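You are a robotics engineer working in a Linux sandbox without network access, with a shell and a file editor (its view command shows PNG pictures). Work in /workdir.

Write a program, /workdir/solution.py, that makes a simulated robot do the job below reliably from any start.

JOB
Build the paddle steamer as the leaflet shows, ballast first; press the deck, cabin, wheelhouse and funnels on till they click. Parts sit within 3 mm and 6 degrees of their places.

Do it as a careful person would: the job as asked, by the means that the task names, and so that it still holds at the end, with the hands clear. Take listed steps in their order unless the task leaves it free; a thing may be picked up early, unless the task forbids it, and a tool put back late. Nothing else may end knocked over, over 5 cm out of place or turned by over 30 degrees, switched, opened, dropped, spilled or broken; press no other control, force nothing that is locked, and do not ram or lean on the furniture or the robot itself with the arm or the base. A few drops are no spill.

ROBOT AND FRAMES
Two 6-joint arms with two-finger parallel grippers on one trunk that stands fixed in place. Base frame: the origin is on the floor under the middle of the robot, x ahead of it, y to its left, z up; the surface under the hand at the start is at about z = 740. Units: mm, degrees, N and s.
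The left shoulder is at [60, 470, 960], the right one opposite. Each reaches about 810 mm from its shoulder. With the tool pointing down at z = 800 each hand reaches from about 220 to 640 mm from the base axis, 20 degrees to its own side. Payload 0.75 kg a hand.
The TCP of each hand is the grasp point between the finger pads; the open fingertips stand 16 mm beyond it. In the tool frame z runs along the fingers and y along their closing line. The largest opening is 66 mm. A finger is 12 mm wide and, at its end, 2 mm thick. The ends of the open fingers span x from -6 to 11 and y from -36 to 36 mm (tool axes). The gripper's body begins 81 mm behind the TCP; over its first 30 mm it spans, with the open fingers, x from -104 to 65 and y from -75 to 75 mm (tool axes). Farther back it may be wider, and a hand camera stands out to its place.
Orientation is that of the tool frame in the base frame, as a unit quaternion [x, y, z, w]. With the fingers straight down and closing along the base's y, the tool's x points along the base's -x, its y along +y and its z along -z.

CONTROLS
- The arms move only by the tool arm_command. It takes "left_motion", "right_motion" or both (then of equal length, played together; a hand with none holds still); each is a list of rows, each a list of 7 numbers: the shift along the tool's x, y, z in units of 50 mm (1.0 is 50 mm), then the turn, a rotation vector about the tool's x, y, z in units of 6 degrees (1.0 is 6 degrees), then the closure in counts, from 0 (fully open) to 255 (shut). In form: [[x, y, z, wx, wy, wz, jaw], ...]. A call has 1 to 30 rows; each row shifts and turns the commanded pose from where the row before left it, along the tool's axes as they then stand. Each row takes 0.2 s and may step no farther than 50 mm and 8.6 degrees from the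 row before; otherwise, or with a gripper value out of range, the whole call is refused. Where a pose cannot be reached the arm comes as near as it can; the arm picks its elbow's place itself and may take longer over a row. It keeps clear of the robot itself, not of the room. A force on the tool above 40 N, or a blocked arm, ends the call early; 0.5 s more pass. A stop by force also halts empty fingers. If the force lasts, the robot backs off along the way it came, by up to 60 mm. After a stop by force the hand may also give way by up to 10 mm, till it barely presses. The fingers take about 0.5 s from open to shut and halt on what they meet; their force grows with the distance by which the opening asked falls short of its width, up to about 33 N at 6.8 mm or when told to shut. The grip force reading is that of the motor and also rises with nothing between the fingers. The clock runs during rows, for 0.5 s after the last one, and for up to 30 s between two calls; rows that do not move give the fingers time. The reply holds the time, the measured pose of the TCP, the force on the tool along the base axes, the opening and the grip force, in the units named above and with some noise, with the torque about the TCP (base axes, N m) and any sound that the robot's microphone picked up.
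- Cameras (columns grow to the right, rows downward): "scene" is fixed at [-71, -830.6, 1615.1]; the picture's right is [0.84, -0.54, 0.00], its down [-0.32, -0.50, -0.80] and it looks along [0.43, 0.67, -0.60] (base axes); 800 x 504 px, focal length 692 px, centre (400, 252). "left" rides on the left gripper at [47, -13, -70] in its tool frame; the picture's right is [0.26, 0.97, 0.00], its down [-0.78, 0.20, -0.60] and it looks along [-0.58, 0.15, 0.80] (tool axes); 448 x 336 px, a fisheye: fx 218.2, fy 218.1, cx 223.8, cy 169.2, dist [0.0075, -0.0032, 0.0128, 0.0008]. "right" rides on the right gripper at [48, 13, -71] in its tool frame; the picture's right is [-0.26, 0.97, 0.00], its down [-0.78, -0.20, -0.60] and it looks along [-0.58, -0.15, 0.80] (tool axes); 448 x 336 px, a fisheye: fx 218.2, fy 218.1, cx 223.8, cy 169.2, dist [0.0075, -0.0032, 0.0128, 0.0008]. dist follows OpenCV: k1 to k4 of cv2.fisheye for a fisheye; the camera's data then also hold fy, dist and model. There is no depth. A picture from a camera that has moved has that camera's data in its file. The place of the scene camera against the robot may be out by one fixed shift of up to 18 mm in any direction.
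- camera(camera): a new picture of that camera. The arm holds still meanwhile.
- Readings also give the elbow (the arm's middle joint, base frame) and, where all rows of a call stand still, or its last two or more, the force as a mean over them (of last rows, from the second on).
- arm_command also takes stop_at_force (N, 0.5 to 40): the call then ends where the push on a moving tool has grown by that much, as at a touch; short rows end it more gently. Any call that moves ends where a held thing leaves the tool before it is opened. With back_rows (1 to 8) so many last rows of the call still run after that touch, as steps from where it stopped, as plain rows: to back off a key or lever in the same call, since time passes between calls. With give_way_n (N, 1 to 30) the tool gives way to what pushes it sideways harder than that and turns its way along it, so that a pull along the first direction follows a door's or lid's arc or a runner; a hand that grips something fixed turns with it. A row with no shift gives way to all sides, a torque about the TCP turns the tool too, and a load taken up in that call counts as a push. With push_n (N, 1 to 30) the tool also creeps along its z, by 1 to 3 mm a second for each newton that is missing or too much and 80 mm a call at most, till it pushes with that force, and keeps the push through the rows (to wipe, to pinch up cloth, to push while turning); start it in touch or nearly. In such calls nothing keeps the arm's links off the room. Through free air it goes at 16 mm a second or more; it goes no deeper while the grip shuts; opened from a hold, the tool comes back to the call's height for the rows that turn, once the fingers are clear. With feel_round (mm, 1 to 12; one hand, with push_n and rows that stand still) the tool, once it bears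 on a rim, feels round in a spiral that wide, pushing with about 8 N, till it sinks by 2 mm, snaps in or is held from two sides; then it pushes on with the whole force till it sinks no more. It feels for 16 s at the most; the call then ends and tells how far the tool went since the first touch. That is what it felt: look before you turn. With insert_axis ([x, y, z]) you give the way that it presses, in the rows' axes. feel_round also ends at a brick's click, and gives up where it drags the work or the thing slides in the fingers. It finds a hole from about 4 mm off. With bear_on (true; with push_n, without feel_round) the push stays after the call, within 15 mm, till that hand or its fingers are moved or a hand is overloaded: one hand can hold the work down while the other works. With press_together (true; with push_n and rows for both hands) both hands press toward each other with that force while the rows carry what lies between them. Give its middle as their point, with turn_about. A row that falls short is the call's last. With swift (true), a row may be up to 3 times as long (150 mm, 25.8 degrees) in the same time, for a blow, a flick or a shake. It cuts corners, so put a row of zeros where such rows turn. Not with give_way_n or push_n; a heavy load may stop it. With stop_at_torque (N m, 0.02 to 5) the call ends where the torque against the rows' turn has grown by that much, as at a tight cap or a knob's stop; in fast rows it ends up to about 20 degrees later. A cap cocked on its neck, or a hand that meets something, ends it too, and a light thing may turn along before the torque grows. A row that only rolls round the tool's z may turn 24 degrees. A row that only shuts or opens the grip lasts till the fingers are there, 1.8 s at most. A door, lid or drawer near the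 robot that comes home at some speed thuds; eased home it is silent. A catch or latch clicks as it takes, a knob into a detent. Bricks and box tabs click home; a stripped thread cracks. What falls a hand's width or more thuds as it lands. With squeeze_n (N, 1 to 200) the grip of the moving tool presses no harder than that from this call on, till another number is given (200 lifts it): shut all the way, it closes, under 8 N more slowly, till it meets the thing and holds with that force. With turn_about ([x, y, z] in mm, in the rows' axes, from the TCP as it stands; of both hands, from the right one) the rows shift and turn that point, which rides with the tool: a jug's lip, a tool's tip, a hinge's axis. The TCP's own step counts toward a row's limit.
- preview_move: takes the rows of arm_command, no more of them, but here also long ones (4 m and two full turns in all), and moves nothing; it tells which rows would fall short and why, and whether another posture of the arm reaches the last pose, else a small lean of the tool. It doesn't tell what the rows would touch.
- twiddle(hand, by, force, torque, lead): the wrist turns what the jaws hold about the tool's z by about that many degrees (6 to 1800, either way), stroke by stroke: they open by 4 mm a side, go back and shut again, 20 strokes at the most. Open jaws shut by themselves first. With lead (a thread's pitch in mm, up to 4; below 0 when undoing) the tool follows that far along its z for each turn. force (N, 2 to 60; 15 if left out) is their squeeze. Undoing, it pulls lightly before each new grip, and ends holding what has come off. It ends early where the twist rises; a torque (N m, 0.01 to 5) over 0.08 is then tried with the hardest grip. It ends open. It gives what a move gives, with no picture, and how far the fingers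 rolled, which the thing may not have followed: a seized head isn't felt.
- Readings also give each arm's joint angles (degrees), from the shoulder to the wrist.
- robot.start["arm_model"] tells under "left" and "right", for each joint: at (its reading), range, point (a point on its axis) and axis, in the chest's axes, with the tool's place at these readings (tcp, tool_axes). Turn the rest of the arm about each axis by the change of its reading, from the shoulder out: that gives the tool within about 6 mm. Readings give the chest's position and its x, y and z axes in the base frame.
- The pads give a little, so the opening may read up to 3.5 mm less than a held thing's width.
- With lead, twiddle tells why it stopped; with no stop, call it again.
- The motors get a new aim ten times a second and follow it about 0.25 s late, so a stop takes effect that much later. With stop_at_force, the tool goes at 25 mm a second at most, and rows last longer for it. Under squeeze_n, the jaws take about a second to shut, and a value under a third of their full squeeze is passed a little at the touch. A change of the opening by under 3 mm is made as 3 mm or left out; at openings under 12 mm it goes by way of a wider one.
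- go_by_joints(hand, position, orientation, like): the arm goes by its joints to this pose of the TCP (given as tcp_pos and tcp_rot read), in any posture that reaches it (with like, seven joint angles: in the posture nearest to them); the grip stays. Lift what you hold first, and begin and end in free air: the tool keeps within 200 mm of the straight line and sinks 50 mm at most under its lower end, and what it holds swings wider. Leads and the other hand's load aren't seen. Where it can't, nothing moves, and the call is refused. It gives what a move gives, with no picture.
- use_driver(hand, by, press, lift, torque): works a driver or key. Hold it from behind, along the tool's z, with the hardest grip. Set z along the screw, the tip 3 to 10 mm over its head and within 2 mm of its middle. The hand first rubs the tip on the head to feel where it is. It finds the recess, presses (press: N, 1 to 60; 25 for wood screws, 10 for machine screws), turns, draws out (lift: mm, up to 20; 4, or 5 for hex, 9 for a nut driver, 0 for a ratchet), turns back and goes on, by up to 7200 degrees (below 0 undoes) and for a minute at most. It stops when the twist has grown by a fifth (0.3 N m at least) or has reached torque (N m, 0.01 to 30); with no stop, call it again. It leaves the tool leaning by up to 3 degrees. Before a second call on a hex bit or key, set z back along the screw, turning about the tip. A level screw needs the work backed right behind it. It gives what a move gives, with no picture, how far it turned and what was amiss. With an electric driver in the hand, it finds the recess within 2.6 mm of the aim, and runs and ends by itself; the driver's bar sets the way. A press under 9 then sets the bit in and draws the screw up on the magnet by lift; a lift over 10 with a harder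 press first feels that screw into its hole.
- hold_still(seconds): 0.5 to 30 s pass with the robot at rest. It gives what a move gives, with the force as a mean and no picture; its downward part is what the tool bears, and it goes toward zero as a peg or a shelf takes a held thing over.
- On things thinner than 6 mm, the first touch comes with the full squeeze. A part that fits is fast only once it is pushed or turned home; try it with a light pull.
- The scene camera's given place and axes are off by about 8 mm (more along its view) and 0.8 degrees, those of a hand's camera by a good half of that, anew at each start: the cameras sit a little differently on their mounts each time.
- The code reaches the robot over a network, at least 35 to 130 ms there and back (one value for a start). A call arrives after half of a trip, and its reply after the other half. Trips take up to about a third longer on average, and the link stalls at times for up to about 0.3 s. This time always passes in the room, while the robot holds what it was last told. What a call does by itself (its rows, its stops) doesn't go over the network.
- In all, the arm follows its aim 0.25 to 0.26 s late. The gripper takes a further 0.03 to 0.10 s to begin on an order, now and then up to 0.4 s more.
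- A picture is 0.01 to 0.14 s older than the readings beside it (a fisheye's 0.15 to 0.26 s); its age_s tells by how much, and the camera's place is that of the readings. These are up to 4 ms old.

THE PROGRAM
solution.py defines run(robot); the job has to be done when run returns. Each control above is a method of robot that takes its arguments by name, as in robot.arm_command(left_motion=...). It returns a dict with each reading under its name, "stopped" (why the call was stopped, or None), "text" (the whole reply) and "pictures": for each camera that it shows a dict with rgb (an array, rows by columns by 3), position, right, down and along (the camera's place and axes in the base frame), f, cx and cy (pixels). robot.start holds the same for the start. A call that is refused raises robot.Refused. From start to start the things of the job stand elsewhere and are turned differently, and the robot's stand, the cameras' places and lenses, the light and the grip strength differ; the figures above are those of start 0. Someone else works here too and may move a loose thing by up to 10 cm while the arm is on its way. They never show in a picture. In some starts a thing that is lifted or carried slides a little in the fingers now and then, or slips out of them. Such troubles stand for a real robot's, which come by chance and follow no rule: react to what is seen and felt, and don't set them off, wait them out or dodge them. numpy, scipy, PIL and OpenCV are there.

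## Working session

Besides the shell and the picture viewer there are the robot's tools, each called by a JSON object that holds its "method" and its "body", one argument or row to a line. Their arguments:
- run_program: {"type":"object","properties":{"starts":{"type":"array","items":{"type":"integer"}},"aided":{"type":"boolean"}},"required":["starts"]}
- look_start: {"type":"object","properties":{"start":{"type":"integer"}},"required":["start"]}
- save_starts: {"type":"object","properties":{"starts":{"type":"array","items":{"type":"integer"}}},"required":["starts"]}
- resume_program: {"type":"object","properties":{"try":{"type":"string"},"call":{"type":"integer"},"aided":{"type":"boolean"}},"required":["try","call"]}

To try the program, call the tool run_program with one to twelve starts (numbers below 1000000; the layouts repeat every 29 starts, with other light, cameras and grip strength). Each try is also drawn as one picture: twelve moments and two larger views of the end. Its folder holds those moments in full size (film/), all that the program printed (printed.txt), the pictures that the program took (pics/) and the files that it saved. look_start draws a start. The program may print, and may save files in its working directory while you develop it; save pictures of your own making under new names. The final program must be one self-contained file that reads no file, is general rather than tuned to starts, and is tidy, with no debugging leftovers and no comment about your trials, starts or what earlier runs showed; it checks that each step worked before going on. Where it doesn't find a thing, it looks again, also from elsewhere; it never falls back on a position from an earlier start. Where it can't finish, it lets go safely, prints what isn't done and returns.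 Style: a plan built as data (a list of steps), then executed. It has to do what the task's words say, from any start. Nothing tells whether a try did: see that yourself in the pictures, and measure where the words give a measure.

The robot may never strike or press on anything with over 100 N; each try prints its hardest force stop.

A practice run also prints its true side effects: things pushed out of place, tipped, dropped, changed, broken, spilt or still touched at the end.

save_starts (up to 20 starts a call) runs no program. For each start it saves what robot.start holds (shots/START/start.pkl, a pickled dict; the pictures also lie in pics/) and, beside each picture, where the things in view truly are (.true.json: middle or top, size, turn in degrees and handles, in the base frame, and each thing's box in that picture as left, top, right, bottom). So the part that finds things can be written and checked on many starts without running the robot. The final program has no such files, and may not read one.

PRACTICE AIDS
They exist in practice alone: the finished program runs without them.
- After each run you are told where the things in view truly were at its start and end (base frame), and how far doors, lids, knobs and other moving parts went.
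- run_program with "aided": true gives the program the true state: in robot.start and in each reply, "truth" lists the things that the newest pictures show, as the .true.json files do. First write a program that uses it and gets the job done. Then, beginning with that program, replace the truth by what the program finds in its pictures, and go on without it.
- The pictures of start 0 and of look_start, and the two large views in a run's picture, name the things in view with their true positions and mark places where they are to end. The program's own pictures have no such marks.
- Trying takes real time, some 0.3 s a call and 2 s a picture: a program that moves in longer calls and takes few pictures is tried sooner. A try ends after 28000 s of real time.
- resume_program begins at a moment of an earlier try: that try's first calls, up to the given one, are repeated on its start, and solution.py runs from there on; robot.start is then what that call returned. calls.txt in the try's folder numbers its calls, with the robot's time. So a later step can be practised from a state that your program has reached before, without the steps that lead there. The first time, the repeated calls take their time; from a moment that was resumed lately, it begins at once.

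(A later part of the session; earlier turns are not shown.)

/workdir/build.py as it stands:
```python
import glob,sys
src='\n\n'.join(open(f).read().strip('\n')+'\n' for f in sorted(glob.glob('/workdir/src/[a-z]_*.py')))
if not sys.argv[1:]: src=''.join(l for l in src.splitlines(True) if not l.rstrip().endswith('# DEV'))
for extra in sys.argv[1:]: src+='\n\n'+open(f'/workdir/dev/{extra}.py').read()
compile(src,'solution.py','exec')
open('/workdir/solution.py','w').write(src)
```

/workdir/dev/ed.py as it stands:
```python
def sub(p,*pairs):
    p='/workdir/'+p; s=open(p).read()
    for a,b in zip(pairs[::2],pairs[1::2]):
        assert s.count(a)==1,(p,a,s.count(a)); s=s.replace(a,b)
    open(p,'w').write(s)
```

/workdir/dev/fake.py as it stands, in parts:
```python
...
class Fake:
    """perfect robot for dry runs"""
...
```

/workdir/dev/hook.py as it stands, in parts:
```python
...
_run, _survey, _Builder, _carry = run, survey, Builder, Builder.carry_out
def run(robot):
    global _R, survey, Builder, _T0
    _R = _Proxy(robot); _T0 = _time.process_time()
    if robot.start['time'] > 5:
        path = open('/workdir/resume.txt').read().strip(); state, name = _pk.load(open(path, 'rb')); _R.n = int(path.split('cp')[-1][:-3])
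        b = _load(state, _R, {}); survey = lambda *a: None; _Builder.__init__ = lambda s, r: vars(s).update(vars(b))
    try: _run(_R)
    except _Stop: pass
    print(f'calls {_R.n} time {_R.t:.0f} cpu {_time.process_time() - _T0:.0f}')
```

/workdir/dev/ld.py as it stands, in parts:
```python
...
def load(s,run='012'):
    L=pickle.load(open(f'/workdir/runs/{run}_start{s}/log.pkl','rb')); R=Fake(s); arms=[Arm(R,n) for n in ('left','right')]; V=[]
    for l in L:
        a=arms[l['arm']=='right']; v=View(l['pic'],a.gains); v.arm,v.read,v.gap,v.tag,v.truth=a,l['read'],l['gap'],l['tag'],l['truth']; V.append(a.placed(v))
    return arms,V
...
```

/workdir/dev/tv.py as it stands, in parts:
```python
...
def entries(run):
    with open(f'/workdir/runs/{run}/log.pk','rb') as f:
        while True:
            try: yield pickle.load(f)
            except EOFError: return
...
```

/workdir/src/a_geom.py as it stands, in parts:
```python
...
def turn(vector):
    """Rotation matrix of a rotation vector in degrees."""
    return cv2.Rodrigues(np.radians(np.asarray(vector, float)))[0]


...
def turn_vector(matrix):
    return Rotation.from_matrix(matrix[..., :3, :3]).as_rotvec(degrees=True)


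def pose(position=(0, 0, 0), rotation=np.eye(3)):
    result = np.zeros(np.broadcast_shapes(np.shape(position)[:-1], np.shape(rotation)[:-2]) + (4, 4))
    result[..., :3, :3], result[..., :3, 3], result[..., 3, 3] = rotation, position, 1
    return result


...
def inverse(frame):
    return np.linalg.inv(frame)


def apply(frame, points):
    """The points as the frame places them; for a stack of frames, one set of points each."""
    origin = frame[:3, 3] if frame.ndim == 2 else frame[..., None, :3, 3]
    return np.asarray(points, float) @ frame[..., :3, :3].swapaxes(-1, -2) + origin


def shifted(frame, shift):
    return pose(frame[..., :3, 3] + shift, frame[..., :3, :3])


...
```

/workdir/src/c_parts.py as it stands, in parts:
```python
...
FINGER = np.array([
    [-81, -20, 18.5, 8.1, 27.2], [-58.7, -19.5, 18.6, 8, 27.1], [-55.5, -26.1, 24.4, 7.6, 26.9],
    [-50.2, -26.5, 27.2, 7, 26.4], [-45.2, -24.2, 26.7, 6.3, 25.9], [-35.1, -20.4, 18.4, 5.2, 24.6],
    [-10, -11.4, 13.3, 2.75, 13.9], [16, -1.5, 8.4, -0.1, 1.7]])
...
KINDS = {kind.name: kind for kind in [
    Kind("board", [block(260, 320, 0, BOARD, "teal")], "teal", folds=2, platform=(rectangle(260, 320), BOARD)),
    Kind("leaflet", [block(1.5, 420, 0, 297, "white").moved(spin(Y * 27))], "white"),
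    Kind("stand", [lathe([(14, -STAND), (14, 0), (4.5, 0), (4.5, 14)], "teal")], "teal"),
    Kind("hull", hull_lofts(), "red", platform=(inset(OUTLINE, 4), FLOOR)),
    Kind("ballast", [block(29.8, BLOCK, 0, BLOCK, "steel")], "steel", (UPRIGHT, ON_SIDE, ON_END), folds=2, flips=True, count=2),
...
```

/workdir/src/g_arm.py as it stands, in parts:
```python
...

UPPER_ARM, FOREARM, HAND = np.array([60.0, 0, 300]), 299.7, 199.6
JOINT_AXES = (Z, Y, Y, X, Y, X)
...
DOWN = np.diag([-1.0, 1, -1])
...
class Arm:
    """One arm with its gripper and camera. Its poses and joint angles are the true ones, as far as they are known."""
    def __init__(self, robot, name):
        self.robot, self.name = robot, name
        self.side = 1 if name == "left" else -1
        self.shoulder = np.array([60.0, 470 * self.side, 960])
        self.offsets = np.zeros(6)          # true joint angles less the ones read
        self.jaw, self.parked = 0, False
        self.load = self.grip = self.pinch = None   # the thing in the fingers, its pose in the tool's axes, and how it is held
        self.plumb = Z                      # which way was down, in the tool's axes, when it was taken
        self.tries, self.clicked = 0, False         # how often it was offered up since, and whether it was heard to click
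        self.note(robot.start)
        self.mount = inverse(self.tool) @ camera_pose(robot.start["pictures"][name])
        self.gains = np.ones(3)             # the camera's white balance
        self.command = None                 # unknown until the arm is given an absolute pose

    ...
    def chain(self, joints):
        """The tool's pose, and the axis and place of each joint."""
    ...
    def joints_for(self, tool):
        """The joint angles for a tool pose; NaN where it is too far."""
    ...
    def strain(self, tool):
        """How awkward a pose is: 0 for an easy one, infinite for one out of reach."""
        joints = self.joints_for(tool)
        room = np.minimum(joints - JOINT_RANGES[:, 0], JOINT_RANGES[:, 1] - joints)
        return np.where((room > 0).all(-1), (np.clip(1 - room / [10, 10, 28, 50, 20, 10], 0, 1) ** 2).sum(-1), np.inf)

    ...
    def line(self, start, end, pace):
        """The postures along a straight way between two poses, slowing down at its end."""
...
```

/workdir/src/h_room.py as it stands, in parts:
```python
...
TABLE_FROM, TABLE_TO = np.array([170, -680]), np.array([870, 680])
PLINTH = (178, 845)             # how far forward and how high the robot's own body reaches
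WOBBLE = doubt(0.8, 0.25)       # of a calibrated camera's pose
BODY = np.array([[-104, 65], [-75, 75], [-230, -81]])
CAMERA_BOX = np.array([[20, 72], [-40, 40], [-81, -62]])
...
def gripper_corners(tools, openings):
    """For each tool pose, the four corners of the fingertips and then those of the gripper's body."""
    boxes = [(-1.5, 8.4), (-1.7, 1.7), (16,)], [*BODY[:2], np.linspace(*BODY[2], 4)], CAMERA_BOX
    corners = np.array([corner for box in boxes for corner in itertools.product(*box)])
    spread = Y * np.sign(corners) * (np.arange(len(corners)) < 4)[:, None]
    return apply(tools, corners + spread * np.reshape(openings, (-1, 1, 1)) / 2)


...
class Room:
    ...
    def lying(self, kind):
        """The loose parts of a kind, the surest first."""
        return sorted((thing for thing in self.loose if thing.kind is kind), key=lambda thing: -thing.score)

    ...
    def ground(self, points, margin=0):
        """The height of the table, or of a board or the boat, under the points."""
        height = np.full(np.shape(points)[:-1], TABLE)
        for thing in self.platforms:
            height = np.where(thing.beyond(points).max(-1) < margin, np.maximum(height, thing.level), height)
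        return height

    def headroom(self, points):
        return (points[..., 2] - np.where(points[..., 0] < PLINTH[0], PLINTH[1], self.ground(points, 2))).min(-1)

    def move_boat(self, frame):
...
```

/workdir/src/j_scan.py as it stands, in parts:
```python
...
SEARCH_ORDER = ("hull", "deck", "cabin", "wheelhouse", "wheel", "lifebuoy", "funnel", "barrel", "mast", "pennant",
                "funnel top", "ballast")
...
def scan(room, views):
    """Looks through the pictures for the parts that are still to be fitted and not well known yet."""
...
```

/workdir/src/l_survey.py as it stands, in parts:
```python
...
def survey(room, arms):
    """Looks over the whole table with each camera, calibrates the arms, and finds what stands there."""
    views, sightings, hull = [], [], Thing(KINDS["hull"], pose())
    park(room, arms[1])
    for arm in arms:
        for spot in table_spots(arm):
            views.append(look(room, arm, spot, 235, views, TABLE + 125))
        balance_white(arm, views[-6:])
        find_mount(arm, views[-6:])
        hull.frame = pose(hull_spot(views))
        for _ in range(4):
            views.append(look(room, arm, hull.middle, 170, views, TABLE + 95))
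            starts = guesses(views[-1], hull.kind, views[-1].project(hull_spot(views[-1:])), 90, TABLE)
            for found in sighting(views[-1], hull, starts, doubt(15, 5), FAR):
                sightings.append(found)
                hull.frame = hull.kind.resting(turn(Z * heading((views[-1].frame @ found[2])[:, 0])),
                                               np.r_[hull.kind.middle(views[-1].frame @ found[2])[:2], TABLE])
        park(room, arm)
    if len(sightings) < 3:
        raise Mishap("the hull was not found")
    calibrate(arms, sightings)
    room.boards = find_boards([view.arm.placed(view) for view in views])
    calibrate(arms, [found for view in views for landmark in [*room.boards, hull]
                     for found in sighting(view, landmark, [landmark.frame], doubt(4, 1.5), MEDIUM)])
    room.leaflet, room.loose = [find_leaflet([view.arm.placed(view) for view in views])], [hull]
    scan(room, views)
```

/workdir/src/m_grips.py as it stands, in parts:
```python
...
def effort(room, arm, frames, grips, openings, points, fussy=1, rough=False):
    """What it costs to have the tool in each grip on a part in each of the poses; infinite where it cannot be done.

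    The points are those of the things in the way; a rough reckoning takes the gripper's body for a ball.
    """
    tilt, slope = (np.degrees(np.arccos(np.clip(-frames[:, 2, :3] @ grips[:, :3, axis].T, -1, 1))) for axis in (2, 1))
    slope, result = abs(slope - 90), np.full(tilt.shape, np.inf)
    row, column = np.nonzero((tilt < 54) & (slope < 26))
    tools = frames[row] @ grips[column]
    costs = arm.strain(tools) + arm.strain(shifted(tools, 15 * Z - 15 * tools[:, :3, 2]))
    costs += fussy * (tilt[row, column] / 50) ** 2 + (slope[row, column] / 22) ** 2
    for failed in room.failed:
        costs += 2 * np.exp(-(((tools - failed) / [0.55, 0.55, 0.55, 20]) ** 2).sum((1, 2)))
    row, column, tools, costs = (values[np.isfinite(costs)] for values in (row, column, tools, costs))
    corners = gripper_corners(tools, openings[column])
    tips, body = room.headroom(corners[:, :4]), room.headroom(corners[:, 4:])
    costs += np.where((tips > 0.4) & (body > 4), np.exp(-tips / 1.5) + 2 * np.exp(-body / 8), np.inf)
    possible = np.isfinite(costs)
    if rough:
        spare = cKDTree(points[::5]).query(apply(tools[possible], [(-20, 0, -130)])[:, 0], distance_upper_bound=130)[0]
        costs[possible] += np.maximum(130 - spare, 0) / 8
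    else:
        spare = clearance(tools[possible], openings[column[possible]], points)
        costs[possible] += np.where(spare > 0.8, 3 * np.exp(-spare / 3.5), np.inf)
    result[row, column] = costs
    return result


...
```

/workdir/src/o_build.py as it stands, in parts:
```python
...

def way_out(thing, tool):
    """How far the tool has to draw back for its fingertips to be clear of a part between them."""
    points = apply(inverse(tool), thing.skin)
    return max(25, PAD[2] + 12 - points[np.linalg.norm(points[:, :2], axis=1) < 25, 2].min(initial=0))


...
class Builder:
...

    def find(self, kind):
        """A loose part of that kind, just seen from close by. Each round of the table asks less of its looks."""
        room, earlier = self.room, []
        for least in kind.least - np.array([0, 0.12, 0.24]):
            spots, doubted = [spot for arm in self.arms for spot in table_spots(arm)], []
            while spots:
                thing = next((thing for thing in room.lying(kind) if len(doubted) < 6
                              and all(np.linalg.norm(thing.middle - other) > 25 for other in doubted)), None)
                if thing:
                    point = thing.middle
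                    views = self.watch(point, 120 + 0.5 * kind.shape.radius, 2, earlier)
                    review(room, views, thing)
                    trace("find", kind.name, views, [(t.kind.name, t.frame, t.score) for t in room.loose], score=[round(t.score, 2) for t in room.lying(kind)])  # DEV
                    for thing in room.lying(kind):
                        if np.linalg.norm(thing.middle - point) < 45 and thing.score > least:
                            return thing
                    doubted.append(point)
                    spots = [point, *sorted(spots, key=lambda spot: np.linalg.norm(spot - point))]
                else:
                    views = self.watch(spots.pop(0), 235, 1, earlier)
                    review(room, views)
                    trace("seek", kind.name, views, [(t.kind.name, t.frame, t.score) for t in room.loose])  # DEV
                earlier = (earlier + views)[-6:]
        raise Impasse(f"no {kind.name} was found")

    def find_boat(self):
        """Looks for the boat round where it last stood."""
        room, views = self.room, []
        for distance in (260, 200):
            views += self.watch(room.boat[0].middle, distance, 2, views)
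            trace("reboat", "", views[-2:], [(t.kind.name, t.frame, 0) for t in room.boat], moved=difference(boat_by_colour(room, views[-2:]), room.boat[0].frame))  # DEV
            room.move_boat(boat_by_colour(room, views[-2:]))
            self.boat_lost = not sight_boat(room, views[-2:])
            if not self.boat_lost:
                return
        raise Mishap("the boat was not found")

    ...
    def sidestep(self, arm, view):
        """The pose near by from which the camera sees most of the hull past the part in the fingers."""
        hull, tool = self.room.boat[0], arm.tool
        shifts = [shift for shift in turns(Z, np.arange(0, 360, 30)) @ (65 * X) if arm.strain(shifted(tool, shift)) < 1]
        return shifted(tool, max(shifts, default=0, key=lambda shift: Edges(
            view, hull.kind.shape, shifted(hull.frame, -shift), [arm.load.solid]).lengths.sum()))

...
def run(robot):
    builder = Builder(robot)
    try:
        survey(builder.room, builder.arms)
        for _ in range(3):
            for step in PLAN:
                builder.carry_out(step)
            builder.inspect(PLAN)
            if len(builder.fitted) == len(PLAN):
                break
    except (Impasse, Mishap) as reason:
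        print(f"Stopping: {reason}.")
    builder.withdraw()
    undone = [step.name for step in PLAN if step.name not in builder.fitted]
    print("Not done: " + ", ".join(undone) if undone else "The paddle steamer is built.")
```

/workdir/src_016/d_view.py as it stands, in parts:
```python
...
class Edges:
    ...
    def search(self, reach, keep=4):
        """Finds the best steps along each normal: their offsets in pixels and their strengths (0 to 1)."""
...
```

```bash
cd /workdir/dev && cat core.py fake.py sc0.py r0.py; python - <<'E'
from tv import *
for run in ('017_start10','017_start16'):
  for e in entries(run):
    if e[0]=='call' and 'out of reach' in e[4]['text']: print(run,e[1],e[2],[l for l in e[4]['text'].split('\n') if 'reach' in l or 'angles' in l])
E
```

```text
import glob as _g
for _f in sorted(_g.glob('/workdir/src/[a-z]_*.py')):
    exec(compile(open(_f).read(),_f,'exec'),globals())
import pickle, json, time, sys, os
np.set_printoptions(suppress=True,precision=2,linewidth=200)
def sheet(ims,cols,out='/workdir/v/m.png'):
    ims=list(ims)
    while len(ims)%cols: ims.append(ims[0]*0)
    cv2.imwrite(out,np.vstack([np.hstack(ims[i:i+cols]) for i in range(0,len(ims),cols)])[...,::-1])
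def plot(series,title='',w=500,h=380,line=False):
    """series: list of (x,y,colour)"""
    im=np.full((h,w,3),255,'u1'); xs=np.concatenate([np.ravel(s[0]) for s in series]); ys=np.concatenate([np.ravel(s[1]) for s in series])
    x0,x1,y0,y1=xs.min(),xs.max()+1e-9,ys.min(),ys.max()+1e-9; f=lambda x,y:(int(45+(x-x0)/(x1-x0)*(w-55)),int(h-25-(y-y0)/(y1-y0)*(h-45)))
    for t in np.linspace(0,1,5):
        a=f(x0+t*(x1-x0),y0); b=f(x0,y0+t*(y1-y0)); cv2.line(im,a,(a[0],20),(225,)*3); cv2.line(im,b,(w-10,b[1]),(225,)*3)
        cv2.putText(im,f'{x0+t*(x1-x0):.3g}',(a[0]-18,h-8),0,.4,0); cv2.putText(im,f'{y0+t*(y1-y0):.2f}',(1,b[1]+4),0,.4,0)
    for x,y,c in series:
        P=[f(a,b) for a,b in zip(np.ravel(x),np.ravel(y))]
        for p in P: cv2.circle(im,p,2,c,-1)
        if line: cv2.polylines(im,[np.array(P)],False,c)
    cv2.putText(im,title,(50,14),0,.5,0); return im
from core import *
class Fake:
    """perfect robot for dry runs"""
    def __init__(s,start=0):
        s.start=pickle.load(open(f'/workdir/shots/{start}/start.pkl','rb')); s.start['truth']=pickle.load(open('/workdir/allt.pkl','rb'))[start]
        s.r=dict(s.start); s.t=0; s.n=0
        s.a={h:Arm(s,h) for h in ('left','right')}; s.T={h:s.a[h].tool for h in s.a}
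    def reply(s,h):
        a=s.a[h]; T=s.T[h]; q=a.joints_for(T)*[-a.side,1,1,-a.side,1,-a.side]; s.n+=1
        s.r={**s.r,h+'_tcp_pos':T[:3,3].tolist(),h+'_tcp_rot':Rotation.from_matrix(T[:3,:3]).as_quat().tolist(),h+'_joint angles':list(np.insert(q,2,0)),'stopped':None,'text':''}
        return s.r
    def go_by_joints(s,hand,position,orientation,like): s.T[hand]=pose(position,Rotation.from_quat(orientation).as_matrix()); return s.reply(hand)
    def arm_command(s,**k):
        (key,rows),=k.items(); h=key.split('_')[0]; s.t+=.2*len(rows)+.6
        for r in rows:
            r=np.array(r); assert np.linalg.norm(r[:3])<=1 and np.linalg.norm(r[3:6])*6<=8.6
            s.T[h]=s.T[h]@pose(r[:3]*50,turn(r[3:6]*6))
        return s.reply(h)
    def camera(s,camera):
        T=s.T[camera]; print(camera,round(s.t),T[:3,3],s.a[camera].joints_for(T).round(),'tilt',angle_between(T[:3,2],-Z).round()); return s.start
from ld import *
ALL=pickle.load(open('/workdir/allt.pkl','rb'))
def report(room,V,s,ims):
    T={}
    for v in V:
        for t in v.truth: T[(kname(t),*t['centre'])]=t
    T=list(T.values()); P=[]
    for th in room.loose+room.boat:
        c=[t for t in T if kname(t)==th.kind.name]; t=min(c,key=lambda t:np.linalg.norm(t['centre']-th.middle)) if c else None
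        P.append((th,t if t and np.linalg.norm(t['centre']-th.middle)<28 else None))
    A=np.array([th.middle[:2] for th,t in P if t]); B=np.array([t['centre'][:2] for th,t in P if t]); M=np.linalg.lstsq(np.c_[A,np.ones(len(A))],B,rcond=None)[0]
    out=[]
    for th,t in P:
        tilt=angle_between(th.frame[:3,2],Z); tilt=abs(90-tilt) if th.kind.name=='wheel' else tilt
        if t:
            e=np.r_[np.r_[th.middle[:2],1]@M,th.middle[2]]-t['centre']; dt=min(abs(tilt-t['tilt']),abs(180-tilt-t['tilt']) if th.kind.flips else 999)
            dy=(heading(th.frame[:3,0])-t['yaw']+180/(th.kind.folds or 1))%(360/(th.kind.folds or 1))-180/(th.kind.folds or 1) if th.kind.folds and t['tilt']<40 else 0
            bad=abs(e).max()>(3.5 if th.kind.name!='deck' else 6) or dt>6 or abs(dy)>8
            out.append(f"{th.kind.name[-6:]} {th.score:.2f}/{getattr(th,'q',0):.2f}"+(f" BAD {e.round()} tilt {tilt:.0f}/{t['tilt']} dy {dy:.0f}" if bad else ''))
        else: bad=th.kind.name!='funnel' or th.score<1.3; out.append(f"EXTRA {th.kind.name} {th.score:.2f}/{th.q:.2f} {th.middle.round()}")
        if (bad or th.score<1.02) and hasattr(th,'views'): ims+=[zoom(v,[th.solid],th.middle,th.kind.shape.radius*1.8,200,text=f'{s} {th.kind.name} {th.score:.2f}') for v in (th.views*3)[:3]]
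    print(s,'; '.join(out),'MISSING',[(kname(t),t['centre']) for t in T if not any(t is u for _,u in P)])
if __name__=='__main__':
  ims=[]
  for s in map(int,sys.argv[2:]):
    arms,V,room=loadcal(s); t=time.time()
    scan(room,V)
    report(room,V,s,ims); print('  time',round(time.time()-t))
  sheet(ims[:45] or [np.zeros((200,200,3),'u1')],9,f'/workdir/v/{sys.argv[1]}.png')
from ld import *
for s in map(int,sys.argv[1:]):
    arms,V,room=loadcal(s); del V
    room.loose=[Thing(KINDS[k],f,score=sc) for k,f,sc in pickle.load(open(f'room{s}.pkl','rb'))]+room.boat; room.boat=[]
    done={}; out=[]
    for st in PLAN:
        th=room.lying(KINDS[st.kind])[0]; t=time.time(); txt=st.kind[-6:]+':'
        goal=done[st.on].frame@st.place if st.on else berth(room,th)
        try:
          for hop in range(5):
            R=Route(room,arms,th,goal,bool(st.on)); arm,fr,grip,pinch=R.best_grip(); tool=fr@grip
            arm.grip=inverse(grip); dest,final=R.best_destination(arm,pinch); th.frame=dest
            txt+=f" {arm.name[0]}{R.cost:.1f} t{angle_between(tool[:3,2],-Z):.0f}>{angle_between((dest@grip)[:3,2],-Z):.0f}"
            if final: break
        except Mishap as e: txt+=' !!'+str(e)
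        th.frame=goal; room.loose.remove(th); room.boat.append(th); done[st.name]=th
        out.append(txt+f' ({time.time()-t:.0f}s)')
    print(s,done['hull'].frame[:2,3],'; '.join(out))
017_start10 217 arm_command ['left_joint angles: [73.1, 38.1, 0.0, 72.2, 1.5, 71.9, 160.2]', "left hand out of reach, approached as far as the arm can: row 13 (row 13: the arm would meet the robot's body; short by 8.0 mm and 0.0 degrees)", 'right_joint angles: [4.7, -18.2, 0.0, 130.4, -0.1, 67.9, -55.0]']
017_start10 222 arm_command ['left_joint angles: [72.6, 38.0, 0.0, 72.7, 1.5, 71.9, 159.7]', "left hand out of reach, approached as far as the arm can: row 13 (row 13: the arm would meet the robot's body; short by 4.0 mm and 0.0 degrees)", 'right_joint angles: [4.7, -18.2, 0.0, 130.4, -0.1, 67.9, -55.0]']
017_start16 801 arm_command ['left_joint angles: [4.9, -18.5, 0.0, 131.3, 0.2, 66.3, -55.0]', 'right_joint angles: [50.8, -4.9, 0.0, 143.8, 3.3, 42.1, -110.0]', "right hand out of reach, approached as far as the arm can: row 25 (row 25: the arm would meet the robot's body; short by 4.0 mm and 0.0 degrees)"]
```

```bash
cd /workdir/dev && cat > body0.py <<'E'
from tv import *
import re,glob
R=Fake(0); A={n:Arm(R,n) for n in ('left','right')}
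for run in sorted(os.listdir('/workdir/runs')):
  if not os.path.exists(f'/workdir/runs/{run}/log.pk'): continue
  prev=None
  for e in entries(run):
    if e[0]!='call' or 'left_tcp_pos' not in e[4]: continue
    if e[2]=='arm_command' and "robot's body" in e[4]['text']:
        (key,rows),=e[3].items(); h=key.split('_')[0]; line=[l for l in e[4]['text'].split('\n') if "robot's body" in l][0]
        T=pose(prev[h+'_tcp_pos'],Rotation.from_quat(prev[h+'_tcp_rot']).as_matrix()); Ts=[]
        for r in rows: r=np.array(r); T=T@pose(r[:3]*50,turn(r[3:6]*6)); Ts.append(T)
        k=int(re.search(r'row (\d+)',line)[1]); T=Ts[k-1]; c=gripper_corners(T[None],e[4][h+'_finger_gap'])[0]
        _,_,pl=A[h].chain(A[h].joints_for(T))
        print(run,e[1],h,len(rows),line[45:170]); print('   tcp',T[:3,3].round(),'x',T[:3,0].round(2),'z',T[:3,2].round(2),'minx',c[c[:,0].argmin()].round(),'wrist',pl[3].round(),'elbow',pl[2].round(),'end',np.array(e[4][h+'_tcp_pos']),Ts[-1][:3,3].round())
    prev=e[4]
E
python body0.py | head -40; python - <<'E'
import pickle
s=pickle.load(open('/workdir/shots/0/start.pkl','rb')); print(s['text'][:1500])
E
```

```text
016_start10 288 right 20  the arm can: row 17 (row 17: the arm would meet the robot's body; short by 4.0 mm and 0.0 degrees)
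   tcp [ 274. -267.  796.] x [ 0.85 -0.3   0.44] z [ 0.35 -0.3  -0.88] minx [  75. -234.  965.] wrist [ 204. -206.  972.] elbow [ 130. -342. 1229.] end [ 275.4 -263.5  799.5] [ 275. -262.  794.]
016_start10 291 right 6  the arm can: row 1 (row 1: the arm would meet the robot's body; short by 10.0 mm and 1.0 degrees)
   tcp [ 272. -268.  786.] x [ 0.85 -0.29  0.44] z [ 0.35 -0.31 -0.88] minx [  74. -234.  956.] wrist [ 202. -206.  962.] elbow [ 133. -334. 1224.] end [ 275.2 -263.1  799.2] [ 274. -263.  769.]
016_start10 292 right 16  the arm can: row 12 (row 12: the arm would meet the robot's body; short by 5.0 mm and 1.0 degrees)
   tcp [ 275. -260.  794.] x [ 0.85 -0.29  0.44] z [ 0.36 -0.29 -0.89] minx [  75. -231.  962.] wrist [ 203. -202.  971.] elbow [ 130. -339. 1227.] end [ 274.4 -264.   798.7] [ 275. -263.  793.]
016_start10 307 right 20  the arm can: row 14 (row 14: the arm would meet the robot's body; short by 5.0 mm and 0.0 degrees)
   tcp [ 210. -211.  828.] x [ 0.65 -0.37  0.66] z [ 0.53 -0.4  -0.75] minx [ -21. -144.  935.] wrist [ 104. -132.  977.] elbow [  81. -308. 1218.] end [ 209.1 -207.2  842.7] [ 236. -228.  786.]
016_start10 310 right 11  the arm can: row 1 (row 1: the arm would meet the robot's body; short by 3.0 mm and 0.0 degrees)
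   tcp [ 215. -216.  831.] x [ 0.64 -0.37  0.68] z [ 0.54 -0.41 -0.73] minx [ -17. -146.  933.] wrist [ 107. -134.  977.] elbow [  82. -309. 1219.] end [ 209.9 -206.8  842.7] [ 250. -239.  763.]
016_start10 322 right 21  the arm can: row 15 (row 15: the arm would meet the robot's body; short by 10.0 mm and 0.0 degrees)
   tcp [ 216. -217.  824.] x [ 0.64 -0.39  0.66] z [ 0.52 -0.41 -0.75] minx [ -13. -143.  931.] wrist [ 112. -135.  973.] elbow [  85. -306. 1217.] end [ 202.4 -196.4  847.3] [ 239. -231.  787.]
016_start10 325 right 12  the arm can: row 2 (row 2: the arm would meet the robot's body; short by 6.0 mm and 0.0 degrees)
   tcp [ 214. -211.  826.] x [ 0.64 -0.37  0.67] z [ 0.55 -0.39 -0.74] minx [ -18. -145.  930.] wrist [ 105. -133.  974.] elbow [  82. -306. 1217.] end [ 207.4 -196.5  844.3] [ 251. -239.  763.]
016_start10 327 right 2 he tool passed its limit at 68 N (the readings are from after the stop) (hand on the robot's body); the commanded pose is now
   tcp [ 192. -205.  852.] x [ 0.66 -0.37  0.65] z [ 0.53 -0.38 -0.76] minx [ -39. -143.  962.] wrist [  86. -129. 1003.] elbow [  71. -325. 1229.] end [ 195.2 -212.   851.4] [ 192. -205.  852.]
016_start10 341 right 20  the arm can: row 14 (row 14: the arm would meet the robot's body; short by 5.0 mm and 0.0 degrees)
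   tcp [ 210. -211.  828.] x [ 0.65 -0.38  0.66] z [ 0.52 -0.41 -0.75] minx [ -19. -139.  936.] wrist [ 106. -129.  978.] elbow [  82. -307. 1218.] end [ 209.3 -205.2  842.7] [ 236. -228.  786.]
016_start10 344 right 12  the arm can: row 2 (row 2: the arm would meet the robot's body; short by 11.0 mm and 0.0 degrees)
   tcp [ 220. -217.  823.] x [ 0.64 -0.37  0.67] z [ 0.54 -0.41 -0.74] minx [ -11. -146.  926.] wrist [ 113. -135.  969.] elbow [  86. -304. 1216.] end [ 211.2 -204.9  842.2] [ 251. -239.  763.]
016_start10 356 right 21  the arm can: row 15 (row 15: the arm would meet the robot's body; short by 8.0 mm and 0.0 degrees)
   tcp [ 216. -217.  824.] x [ 0.64 -0.39  0.66] z [ 0.53 -0.41 -0.75] minx [ -14. -145.  931.] wrist [ 111. -136.  973.] elbow [  85. -307. 1218.] end [ 203.  -198.   846.9] [ 239. -232.  787.]
016_start10 359 right 12  the arm can: row 2 (row 2: the arm would meet the robot's body; short by 7.0 mm and 0.0 degrees)
   tcp [ 215. -212.  826.] x [ 0.65 -0.37  0.67] z [ 0.55 -0.39 -0.74] minx [ -18. -148.  931.] wrist [ 106. -135.  974.] elbow [  82. -307. 1218.] end [ 207.7 -197.7  843.6] [ 251. -239.  763.]
016_start10 361 right 2 he tool passed its limit at 69 N (the readings are from after the stop) (hand on the robot's body); the commanded pose is now
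   tcp [ 192. -206.  852.] x [ 0.67 -0.36  0.65] z [ 0.53 -0.38 -0.76] minx [ -39. -145.  962.] wrist [  85. -130. 1003.] elbow [  71. -325. 1229.] end [ 194.4 -211.9  852. ] [ 192. -206.  852.]
016_start10 363 right 14 he tool passed its limit at 45 N (the readings are from after the stop) (hand on the robot's body); the commanded pose is now
   tcp [ 227. -247.  830.] x [ 0.69 -0.69  0.23] z [ 0.08 -0.24 -0.97] minx [  83. -170. 1037.] wrist [ 211. -199. 1023.] elbow [ 114. -374. 1245.] end [ 205.4 -223.2  849.2] [ 251. -250.  831.]
016_start10 365 right 10 he tool passed its limit at 50 N (the readings are from after the stop) (hand on the robot's body); the commanded pose is now
   tcp [ 249. -252.  831.] x [ 0.6  -0.8   0.06] z [ 0.   -0.07 -1.  ] minx [ 127. -197. 1057.] wrist [ 249. -238. 1030.] elbow [ 121. -395. 1250.] end [ 208.3 -230.3  847.3] [ 250. -250.  830.]
016_start10 367 right 8 he tool passed its limit at 54 N (the readings are from after the stop) (hand on the robot's body); the commanded pose is now
   tcp [ 247. -255.  827.] x [ 0.59 -0.8   0.06] z [-0.01 -0.08 -1.  ] minx [ 126. -209.  906.] wrist [ 250. -239. 1026.] elbow [ 123. -393. 1249.] end [ 209.8 -232.4  846.1] [ 249. -252.  830.]
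016_start2 265 right 30  the arm can: row 30 (row 30: the arm would meet the robot's body; short by 8.0 mm and 0.0 degrees)
   tcp [ 230. -256.  831.] x [-0.4   0.44 -0.8 ] z [ 0.58 -0.56 -0.6 ] minx [  18. -151.  913.] wrist [ 115. -144.  949.] elbow [  90. -294. 1208.] end [ 234.4 -256.2  840.1] [ 230. -256.  831.]
016_start2 266 right 5  the arm can: row 1 (row 1: the arm would meet the robot's body; short by 18.0 mm and 1.0 degrees)
   tcp [ 235. -250.  823.] x [-0.38  0.46 -0.8 ] z [ 0.59 -0.55 -0.6 ] minx [  22. -147.  904.] wrist [ 118. -141.  942.] elbow [  93. -287. 1203.] end [ 234.6 -256.1  839.2] [ 236. -253.  807.]
016_start2 269 right 8  the arm can: row 1 (row 1: the arm would meet the robot's body; short by 8.0 mm and 0.0 degrees)
   tcp [ 236. -255.  826.] x [-0.38  0.45 -0.81] z [ 0.58 -0.56 -0.59] minx [  23. -149.  905.] wrist [ 120. -143.  943.] elbow [  93. -289. 1204.] end [ 234.5 -256.1  836.8] [ 235. -256.  780.]
016_start2 294 right 30  the arm can: row 25 (row 25: the arm would meet the robot's body; short by 6.0 mm and 0.0 degrees)
   tcp [ 288. -334.  833.] x [ 0.48 -0.5   0.72] z [ 0.51 -0.51 -0.69] minx [  67. -218.  916.] wrist [ 186. -232.  971.] elbow [ 121. -355. 1237.] end [ 290.2 -334.4  845.6] [ 290. -329.  789.]
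time: 0.0
left_tcp_pos: [375.0, 182.8, 997.0]
left_tcp_rot: [0.002, 1.0, 0.007, -0.009]
left_force: [0.6, -0.3, 0.6]
left_torque: [0.02, 0.06, 0.01]
left_finger_gap: 66.0
left_finger_force: 0.0
left_joint angles: [42.3, 14.6, 0.0, 82.8, 0.1, 83.9, 42.1]
left_elbow: [159.2, 380.1, 1234.9]
right_tcp_pos: [267.4, -109.4, 1059.7]
right_tcp_rot: [-0.002, 1.0, -0.009, -0.005]
right_force: [-0.2, 0.5, 0.2]
right_torque: [0.0, 0.01, -0.01]
right_finger_gap: 66.0
right_finger_force: 0.1
right_joint angles: [60.1, 12.0, 0.0, 74.4, 0.0, 94.8, 59.8]
right_elbow: [120.0, -365.1, 1240.8]
chest position: [-0.0, 0.1, 959.9]
chest axes: [[1.0, -0.0002, 0.0], [0.0002, 1.0, 0.0], [0.0, 0.0, 1.0]]Exception ignored on flushing sys.stdout:
BrokenPipeError: [Errno 32] Broken pipe
```

```bash
cd /workdir && cat > dev/t_body.py <<'E'
import pickle
def trace(*a,**k): pass
def run(robot):
    arm=Arm(robot,'right'); T0=pose(robot.start['right_tcp_pos'],Rotation.from_quat(robot.start['right_tcp_rot']).as_matrix()); out=[]
    for y in (-520,-440,-360,-280,-200,-120,-40,40):
      for z in (765,800,840,900):
        for tilt,way in ((0,0),(25,0),(45,0),(40,-55),(40,55)):
          for yaw in (0,90,180,270):
            Rm=turn(Z*way)@turn(Y*-tilt)@turn(Z*yaw)@DOWN
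            Ts=[pose([x,y,z],Rm) for x in range(400,119,-10)]
            Ts=[T for T in Ts if np.isfinite(arm.strain(T))]
            if len(Ts)<4: continue
            rows=[]; last=T0
            for T in Ts:
                s=inverse(last)@T; last=T; rows.append([float(v) for v in (*s[:3,3]/50,*turn_vector(s)/6,0)])
            try: text=robot.preview_move(right_motion=rows)['text']
            except robot.Refused as e: text='REFUSED '+str(e)
            out.append((y,z,tilt,way,yaw,np.array(Ts),text))
    pickle.dump(out,open('body.pkl','wb')); print(len(out),out[0][-1],out[len(out)//2][-1])
E
python build.py t_body
```

```text
(no output)
```

{"method": "run_program", "body": {
  "starts": [0],
  "aided": true
}}

```text
start 0: the program ran to its end; ended at 49 s after 557 calls; force stops 0; side effects: none; picture: runs/018_start0/film.png
truly, at the start (base frame, mm): toy steamer hull middle [540.0, 2.0, 760.0], turned -152.0 degrees; ballast block middle [508.0, 385.0, 758.0], turned -94.0 degrees; ballast block middle [558.0, 307.0, 758.0], turned -20.0 degrees; paddle wheel middle [519.0, 481.0, 774.0], turned -94.0 degrees; funnel top middle [496.0, -137.0, 747.0], turned -128.0 degrees; toy lifebuoy middle [500.0, -195.0, 760.0], turned -90.0 degrees; toy barrel middle [308.0, -262.0, 754.0], turned 124.0 degrees; funnel top middle [580.0, -275.0, 755.0], turned -90.0 degrees; toy lifebuoy middle [500.0, -275.0, 760.0], turned -90.0 degrees; toy barrel middle [446.0, -198.0, 762.0], turned -27.0 degrees; toy mast middle [610.0, -360.0, 796.0], turned -90.0 degrees; toy pennant middle [372.0, -291.0, 751.0], turned 117.0 degrees; steamer deck middle [719.0, 394.0, 761.0], turned -94.0 degrees; steamer cabin middle [618.0, 458.0, 770.0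], turned -94.0 degrees; wheelhouse middle [609.0, 328.0, 763.0], turned -94.0 degrees; steamer funnel middle [646.0, -236.0, 758.0], turned -175.0 degrees
truly, at the end (base frame, mm): toy steamer hull middle [540.0, 2.0, 760.0], turned -152.0 degrees; ballast block middle [508.0, 385.0, 758.0], turned -94.0 degrees; ballast block middle [558.0, 307.0, 758.0], turned -20.0 degrees; paddle wheel middle [519.0, 481.0, 774.0], turned -94.0 degrees; funnel top middle [496.0, -137.0, 747.0], turned -128.0 degrees; toy lifebuoy middle [500.0, -195.0, 760.0], turned -90.0 degrees; toy barrel middle [308.0, -262.0, 754.0], turned 124.0 degrees; funnel top middle [580.0, -275.0, 755.0], turned -90.0 degrees; toy lifebuoy middle [500.0, -275.0, 760.0], turned -90.0 degrees; toy barrel middle [446.0, -198.0, 762.0], turned -27.0 degrees; toy mast middle [610.0, -360.0, 796.0], turned -90.0 degrees; toy pennant middle [372.0, -291.0, 751.0], turned 117.0 degrees; steamer deck middle [719.0, 394.0, 761.0], turned -94.0 degrees; steamer cabin middle [618.0, 458.0, 770.0], turned -94.0 degrees; wheelhouse middle [609.0, 328.0, 763.0], turned -94.0 degrees; steamer funnel middle [646.0, -236.0, 758.0], turned -175.0 degrees
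557 right hand would fall short: row 19, 20, 21 (row 19: the arm would meet the robot's body; short by 12.0 mm and 0.0 degrees; no clear posture reaches the last pose from here; it does with the tool turned by [-21.0, 21.0, 0.0] degrees about the base axes) right hand would fall short: row 12, 13, 14, 15, 16, 17, 18, 19, 20, 21, 22, 23, 24, 25, 26, 27, 28, 29 (row 12: the arm would meet the robot's body; short by 7.0 mm and 0.0 degrees; no clear posture reaches the last pose from here)
```

```bash
cd /workdir/dev && cat > body1.py <<'E'
from tv import *
import re
D=pickle.load(open('/workdir/runs/018_start0/body.pkl','rb')); tab={}; LIM=[]; OK=[]
for y,z,tilt,way,yaw,Ts,text in D:
    m=re.search(r"\(row (\d+): the arm would meet the robot's body; short by ([\d.]+)",text)
    if m:
        k=int(m[1]); x=Ts[k-1][0,3]+float(m[2]); tab[tilt,way,yaw,z,y]=f'{x:4.0f}'+('!' if k==1 else ' ')
        if k>1: LIM.append((shifted(Ts[k-1],X*float(m[2])),(y,z,tilt,way,yaw)))
        OK+=list(Ts[:k-1])
    else:
        tab[tilt,way,yaw,z,y]=f'<{Ts[-1][0,3]:.0f} ' if 'short' not in text else ' ??? '
        if 'short' not in text: OK+=list(Ts)
pickle.dump((LIM,OK),open('body.pkl','wb'))
for tilt,way in ((0,0),(25,0),(45,0),(40,-55),(40,55)):
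    for yaw in (0,90,180,270):
        print(tilt,way,yaw,' | '.join(''.join(tab.get((tilt,way,yaw,z,y),'  -  ') for y in (-520,-440,-360,-280,-200,-120,-40,40)) for z in (765,800,840,900)))
E
python body1.py
```

```text
0 0 0  232  229  204  204  204  204  204  204  |  230  224  194  194  194  193  193  193  |  202  195  186  185  185  185  185  185  |  174  170  145 <120 <120 <120 <120 <120 
0 0 90  245  243  236  236  236  236  236  236  |  243  240  231  231  230  230  229  229  |  225  221  214  212  212  211  211  211  |  199  198 <120 <120 <120 <120 <120 <120 
0 0 180  ???   -   224  203  203  203  203  203  |  ???  242! 196  195  195  194  194  193  |  ???  225! 182  180  179  179  179  179  |  ???  184  138 <120 <120 <120 <120 <120 
0 0 270  244  243  235  236  236  236  236  236  |  243  240  231  231  230  229  229  228  |  225  221  214  212  212  211  211  211  |  200  198 <120 <120 <120 <130 <150 <160 
25 0 0   -    -   269  270  270  270  270  270  |   -    -   221  222  220  219  216  212  |  258 <250  205  184  184  183  181  180  |  199  192  156 <120 <120 <120 <120 <120 
25 0 90   -    -   285  285  285  285  285  285  |   -    -   256  256  256  255  255  254  |  270  265  226  225  223  222  219  218  |  219  218 <120 <120 <120 <120 <120 <120 
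25 0 180   -    -   329  329  329  329  329  329  |   -    -   272  220  217  216  215  212  |  ???  307  234  179  179  175  174  172  |  ???  253  159 <120 <120 <120 <120 <120 
25 0 270   -    -   ???  ???  ???  ???  290! ???  |   -    -   ???  ???  ???  ???  ???  ???  |  269  265  ???  ???  ???  ???  ???  ???  |  218  219  ???  ???  ???  ???  ??? <310 
45 0 0   -    -   294!  -   280  280  280  280  |   -    -    -   280  280  280  280  280  |   -    -   234  185  183  180  179  175  |  249   -   200 <120 <120 <120 <120 <120 
45 0 90   -    -   329! 298  297  297  297  297  |   -    -   301! 299  299  299  299  299  |   -    -   253  250  249  246  245  242  |  ???   -   185 <120 <120 <120 <120 <120 
45 0 180   -    -   322! 339  339  339  339  339  |   -    -   311! 339  339  339  339  339  |   -    -   287  188  175  170  167  166  |  ???   -   220 <120 <120 <120 <120 <120 
45 0 270   -    -   ???  ???  ???  ???  ???  ???  |   -    -   ???  ???  ???  ???  ???  ???  |   -    -   ???  ???  ???  ???  ???  ???  |  265   -   ???  ???  ???  ???  ???  ??? 
40 -55 0  ??? <290  280  279  279  279  278   -   |  274  265  256  256  256  256  255   -   |  259  254  215  213  211  209  206   -   |  225  205  144 <120 <120 <120 <120   -  
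40 -55 90  265  265  265  266  266  266  266   -   |  259  258  257  259  257  257  255   -   |  253  240  230  229  226  224  223   -   |  219  190 <120 <120 <120 <120 <120   -  
40 -55 180  286  286  286  286  286  286  286   -   |  286  286  286  286  286  286  286   -   |  264  255  210  206  204  201  200   -   |  229  206  145 <120 <120 <120 <120   -  
40 -55 270  ???  ???  ???  ???  ???  ???  ???   -   |  ???  ???  ???  ???  ???  ???  ???   -   |  ???  ???  ???  ???  ???  ???  ???   -   |  ???  ???  ???  ???  ???  ???  ???   -  
40 55 0 <280  ??? <350   -    -    -   248! 281! |  262  271 <280 <370   -    -   248! 252! |  254  255 <260 <300  ???  207! 206  204  |  209  215 <220 <120 <120 <120 <120 <120 
40 55 90  ???  ???  ???   -    -    -   265! 303! |  ???  ???  ???  ???   -    -   266! 271! |  ???  ???  ???  ???  ???  214! 218! 222  |  ???  ???  ??? <120 <120 <120 <120 <120 
40 55 180  282  286 <340   -    -    -   253! ???  |  262  286  286 <370   -    -   ???  ???  |  254  257  276 <300  ???  ???  ???  ???  |  210  223  245  207  ???  ???  ???  ??? 
40 55 270  258  260 <340   -    -    -   261! 289! |  258  258 <270 <370   -    -   ???  226! |  238  246 <260 <300  ???  ???  ???  221  |  184  222 <220 <130 <170 <190 <160 <120 
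```

```bash
cd /workdir/dev && cat > body2.py <<'E'
from tv import *
LIM,OK=pickle.load(open('body.pkl','rb')); keys=[k for _,k in LIM]; LIM=np.array([t for t,_ in LIM]); OK=np.array(OK)
def pts(tools,o=66):
    f=np.array([(x,s*(o/2+y1),z) for z,x0,x1,y0,y1 in FINGER[[3,5,6,7]] for x in (x0,x1) for s in (1,-1)])
    return np.concatenate([apply(tools,f),gripper_corners(tools,o)[:,4:]],1)
def flagged(P,xa,za,r,zb):
    return (((P[...,0]<xa)&(P[...,2]<za))|((np.hypot(P[...,0]-60,abs(P[...,1])-470)<r)&(P[...,2]<zb))).any(1)
PL,PO=pts(LIM),pts(OK)
for xa,za in ((178,845),(178,857),(183,850),(185,860)):
  for r,zb in ((0,0),(100,1000),(120,1000),(135,1000),(135,960),(150,950),(150,980)):
    f=flagged(PL,xa,za,r,zb); print(xa,za,r,zb,'missed',(~f).sum(),'of',len(f),'lost',flagged(PO,xa,za,r,zb).mean().round(3))
f=flagged(PL,183,850,135,1000); print([k for k,x in zip(keys,f) if not x])
E
python body2.py
```

```text
178 845 0 0 missed 84 of 319 lost 0.111
178 845 100 1000 missed 22 of 319 lost 0.179
178 845 120 1000 missed 15 of 319 lost 0.223
178 845 135 1000 missed 10 of 319 lost 0.261
178 845 135 960 missed 10 of 319 lost 0.237
178 845 150 950 missed 8 of 319 lost 0.266
178 845 150 980 missed 8 of 319 lost 0.283
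178 857 0 0 missed 63 of 319 lost 0.154
178 857 100 1000 missed 10 of 319 lost 0.218
178 857 120 1000 missed 7 of 319 lost 0.258
178 857 135 1000 missed 5 of 319 lost 0.293
178 857 135 960 missed 5 of 319 lost 0.269
178 857 150 950 missed 4 of 319 lost 0.296
178 857 150 980 missed 4 of 319 lost 0.313
183 850 0 0 missed 58 of 319 lost 0.146
183 850 100 1000 missed 4 of 319 lost 0.211
183 850 120 1000 missed 1 of 319 lost 0.252
183 850 135 1000 missed 0 of 319 lost 0.286
183 850 135 960 missed 0 of 319 lost 0.263
183 850 150 950 missed 0 of 319 lost 0.29
183 850 150 980 missed 0 of 319 lost 0.307
185 860 0 0 missed 50 of 319 lost 0.183
185 860 100 1000 missed 0 of 319 lost 0.244
185 860 120 1000 missed 0 of 319 lost 0.281
185 860 135 1000 missed 0 of 319 lost 0.314
185 860 135 960 missed 0 of 319 lost 0.29
185 860 150 950 missed 0 of 319 lost 0.315
185 860 150 980 missed 0 of 319 lost 0.332
[]
```

```bash
cd /workdir/dev && cat > e1.py <<'E'
from ed import sub
sub('src/h_room.py',
'''PLINTH = (178, 845)             # how far forward and how high the robot's own body reaches
''','''PLINTH = (183, 850)             # how far forward and how high the robot's own body reaches
COLUMN = (120, 960)             # the radius and height of the column under each shoulder
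''',
'''    """For each tool pose, the four corners of the fingertips and then those of the gripper's body."""
    boxes = [(-1.5, 8.4), (-1.7, 1.7), (16,)], [*BODY[:2], np.linspace(*BODY[2], 4)], CAMERA_BOX
    corners = np.array([corner for box in boxes for corner in itertools.product(*box)])
    spread = Y * np.sign(corners) * (np.arange(len(corners)) < 4)[:, None]
''','''    """For each tool pose, sixteen corners of the fingers and then those of the gripper's body."""
    boxes = [[(x0, x1), (-y, y), (z,)] for z, x0, x1, _, y in FINGER[[3, 5, 6, 7]]]
    boxes += [*BODY[:2], np.linspace(*BODY[2], 4)], CAMERA_BOX
    corners = np.array([corner for box in boxes for corner in itertools.product(*box)])
    spread = Y * np.sign(corners) * (np.arange(len(corners)) < 16)[:, None]
''',
'''        return (points[..., 2] - np.where(points[..., 0] < PLINTH[0], PLINTH[1], self.ground(points, 2))).min(-1)
''','''        """How far the lowest of the points is above the ground, or above the robot's own body."""
        x, y, z = np.moveaxis(points, -1, 0)
        robot = np.maximum((x < PLINTH[0]) * PLINTH[1], (np.hypot(x - SHOULDER[0], abs(y) - SHOULDER[1]) < COLUMN[0]) * COLUMN[1])
        return (z - np.maximum(robot, self.ground(points, 2))).min(-1)
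''')
sub('src/g_arm.py','UPPER_ARM, FOREARM, HAND =','SHOULDER = np.array([60.0, 470, 960])\nUPPER_ARM, FOREARM, HAND =','np.array([60.0, 470 * self.side, 960])','SHOULDER * [1, self.side, 1]')
sub('src/m_grips.py','room.headroom(corners[:, :4]), room.headroom(corners[:, 4:])','room.headroom(corners[:, :16]), room.headroom(corners[:, 16:])')
sub('src/l_survey.py','''    scan(room, views)
''','''    scan(room, views)
    trace("survey", "", views, [(t.kind.name, t.frame, t.score) for t in room.boards + room.leaflet + room.loose])  # DEV
''')
sub('src/o_build.py',
'''    def find(self, kind):
        """A loose part of that kind, just seen from close by. Each round of the table asks less of its looks."""
''','''    def find(self, kind, besides=()):
        """A loose part of that kind, just seen from close by. Each round of the table asks less of its looks."""
''',
'''if len(doubted) < 6
                              and all(np.linalg.norm(thing.middle - other) > 25 for other in doubted)), None)''',
'''if len(doubted) < 6
                              and apart(thing, [*besides, *doubted])), None)''',
'''< 45 and thing.score > least:''','''< 45 and thing.score > least and apart(thing, besides):''',
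'''    def find_boat(self):''','''    def count_parts(self):
        """Looks closer till every part is accounted for, so that none stands unseen in the arms' way."""
        for kind in (KINDS[name] for name in SEARCH_ORDER):
            sure = [thing.middle for thing in self.room.lying(kind) if thing.score > kind.least + 0.25]
            with suppress(Impasse, Mishap):
                while len(sure) < kind.count:
                    sure.append(self.find(kind, sure).middle)
        trace("counted", "", [], [(t.kind.name, t.frame, t.score) for t in self.room.loose])  # DEV

    def find_boat(self):''',
'''def way_out(''','''def apart(thing, points):
    return all(np.linalg.norm(thing.middle - point) > 18 for point in points)


def way_out(''',
'''        survey(builder.room, builder.arms)
''','''        survey(builder.room, builder.arms)
        builder.count_parts()
''',
'''if arm.strain(shifted(tool, shift)) < 1]''','''if arm.strain(shifted(tool, shift)) < 1
                  and self.room.headroom(gripper_corners(shifted(tool, shift)[None], arm.gap)) > 10]''')
sub('dev/hook.py',"survey = lambda *a: None;","survey = _Builder.count_parts = lambda *a: None;")
E
python e1.py && cd .. && python build.py hook && echo hull > stop.txt
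```

```text
(no output)
```

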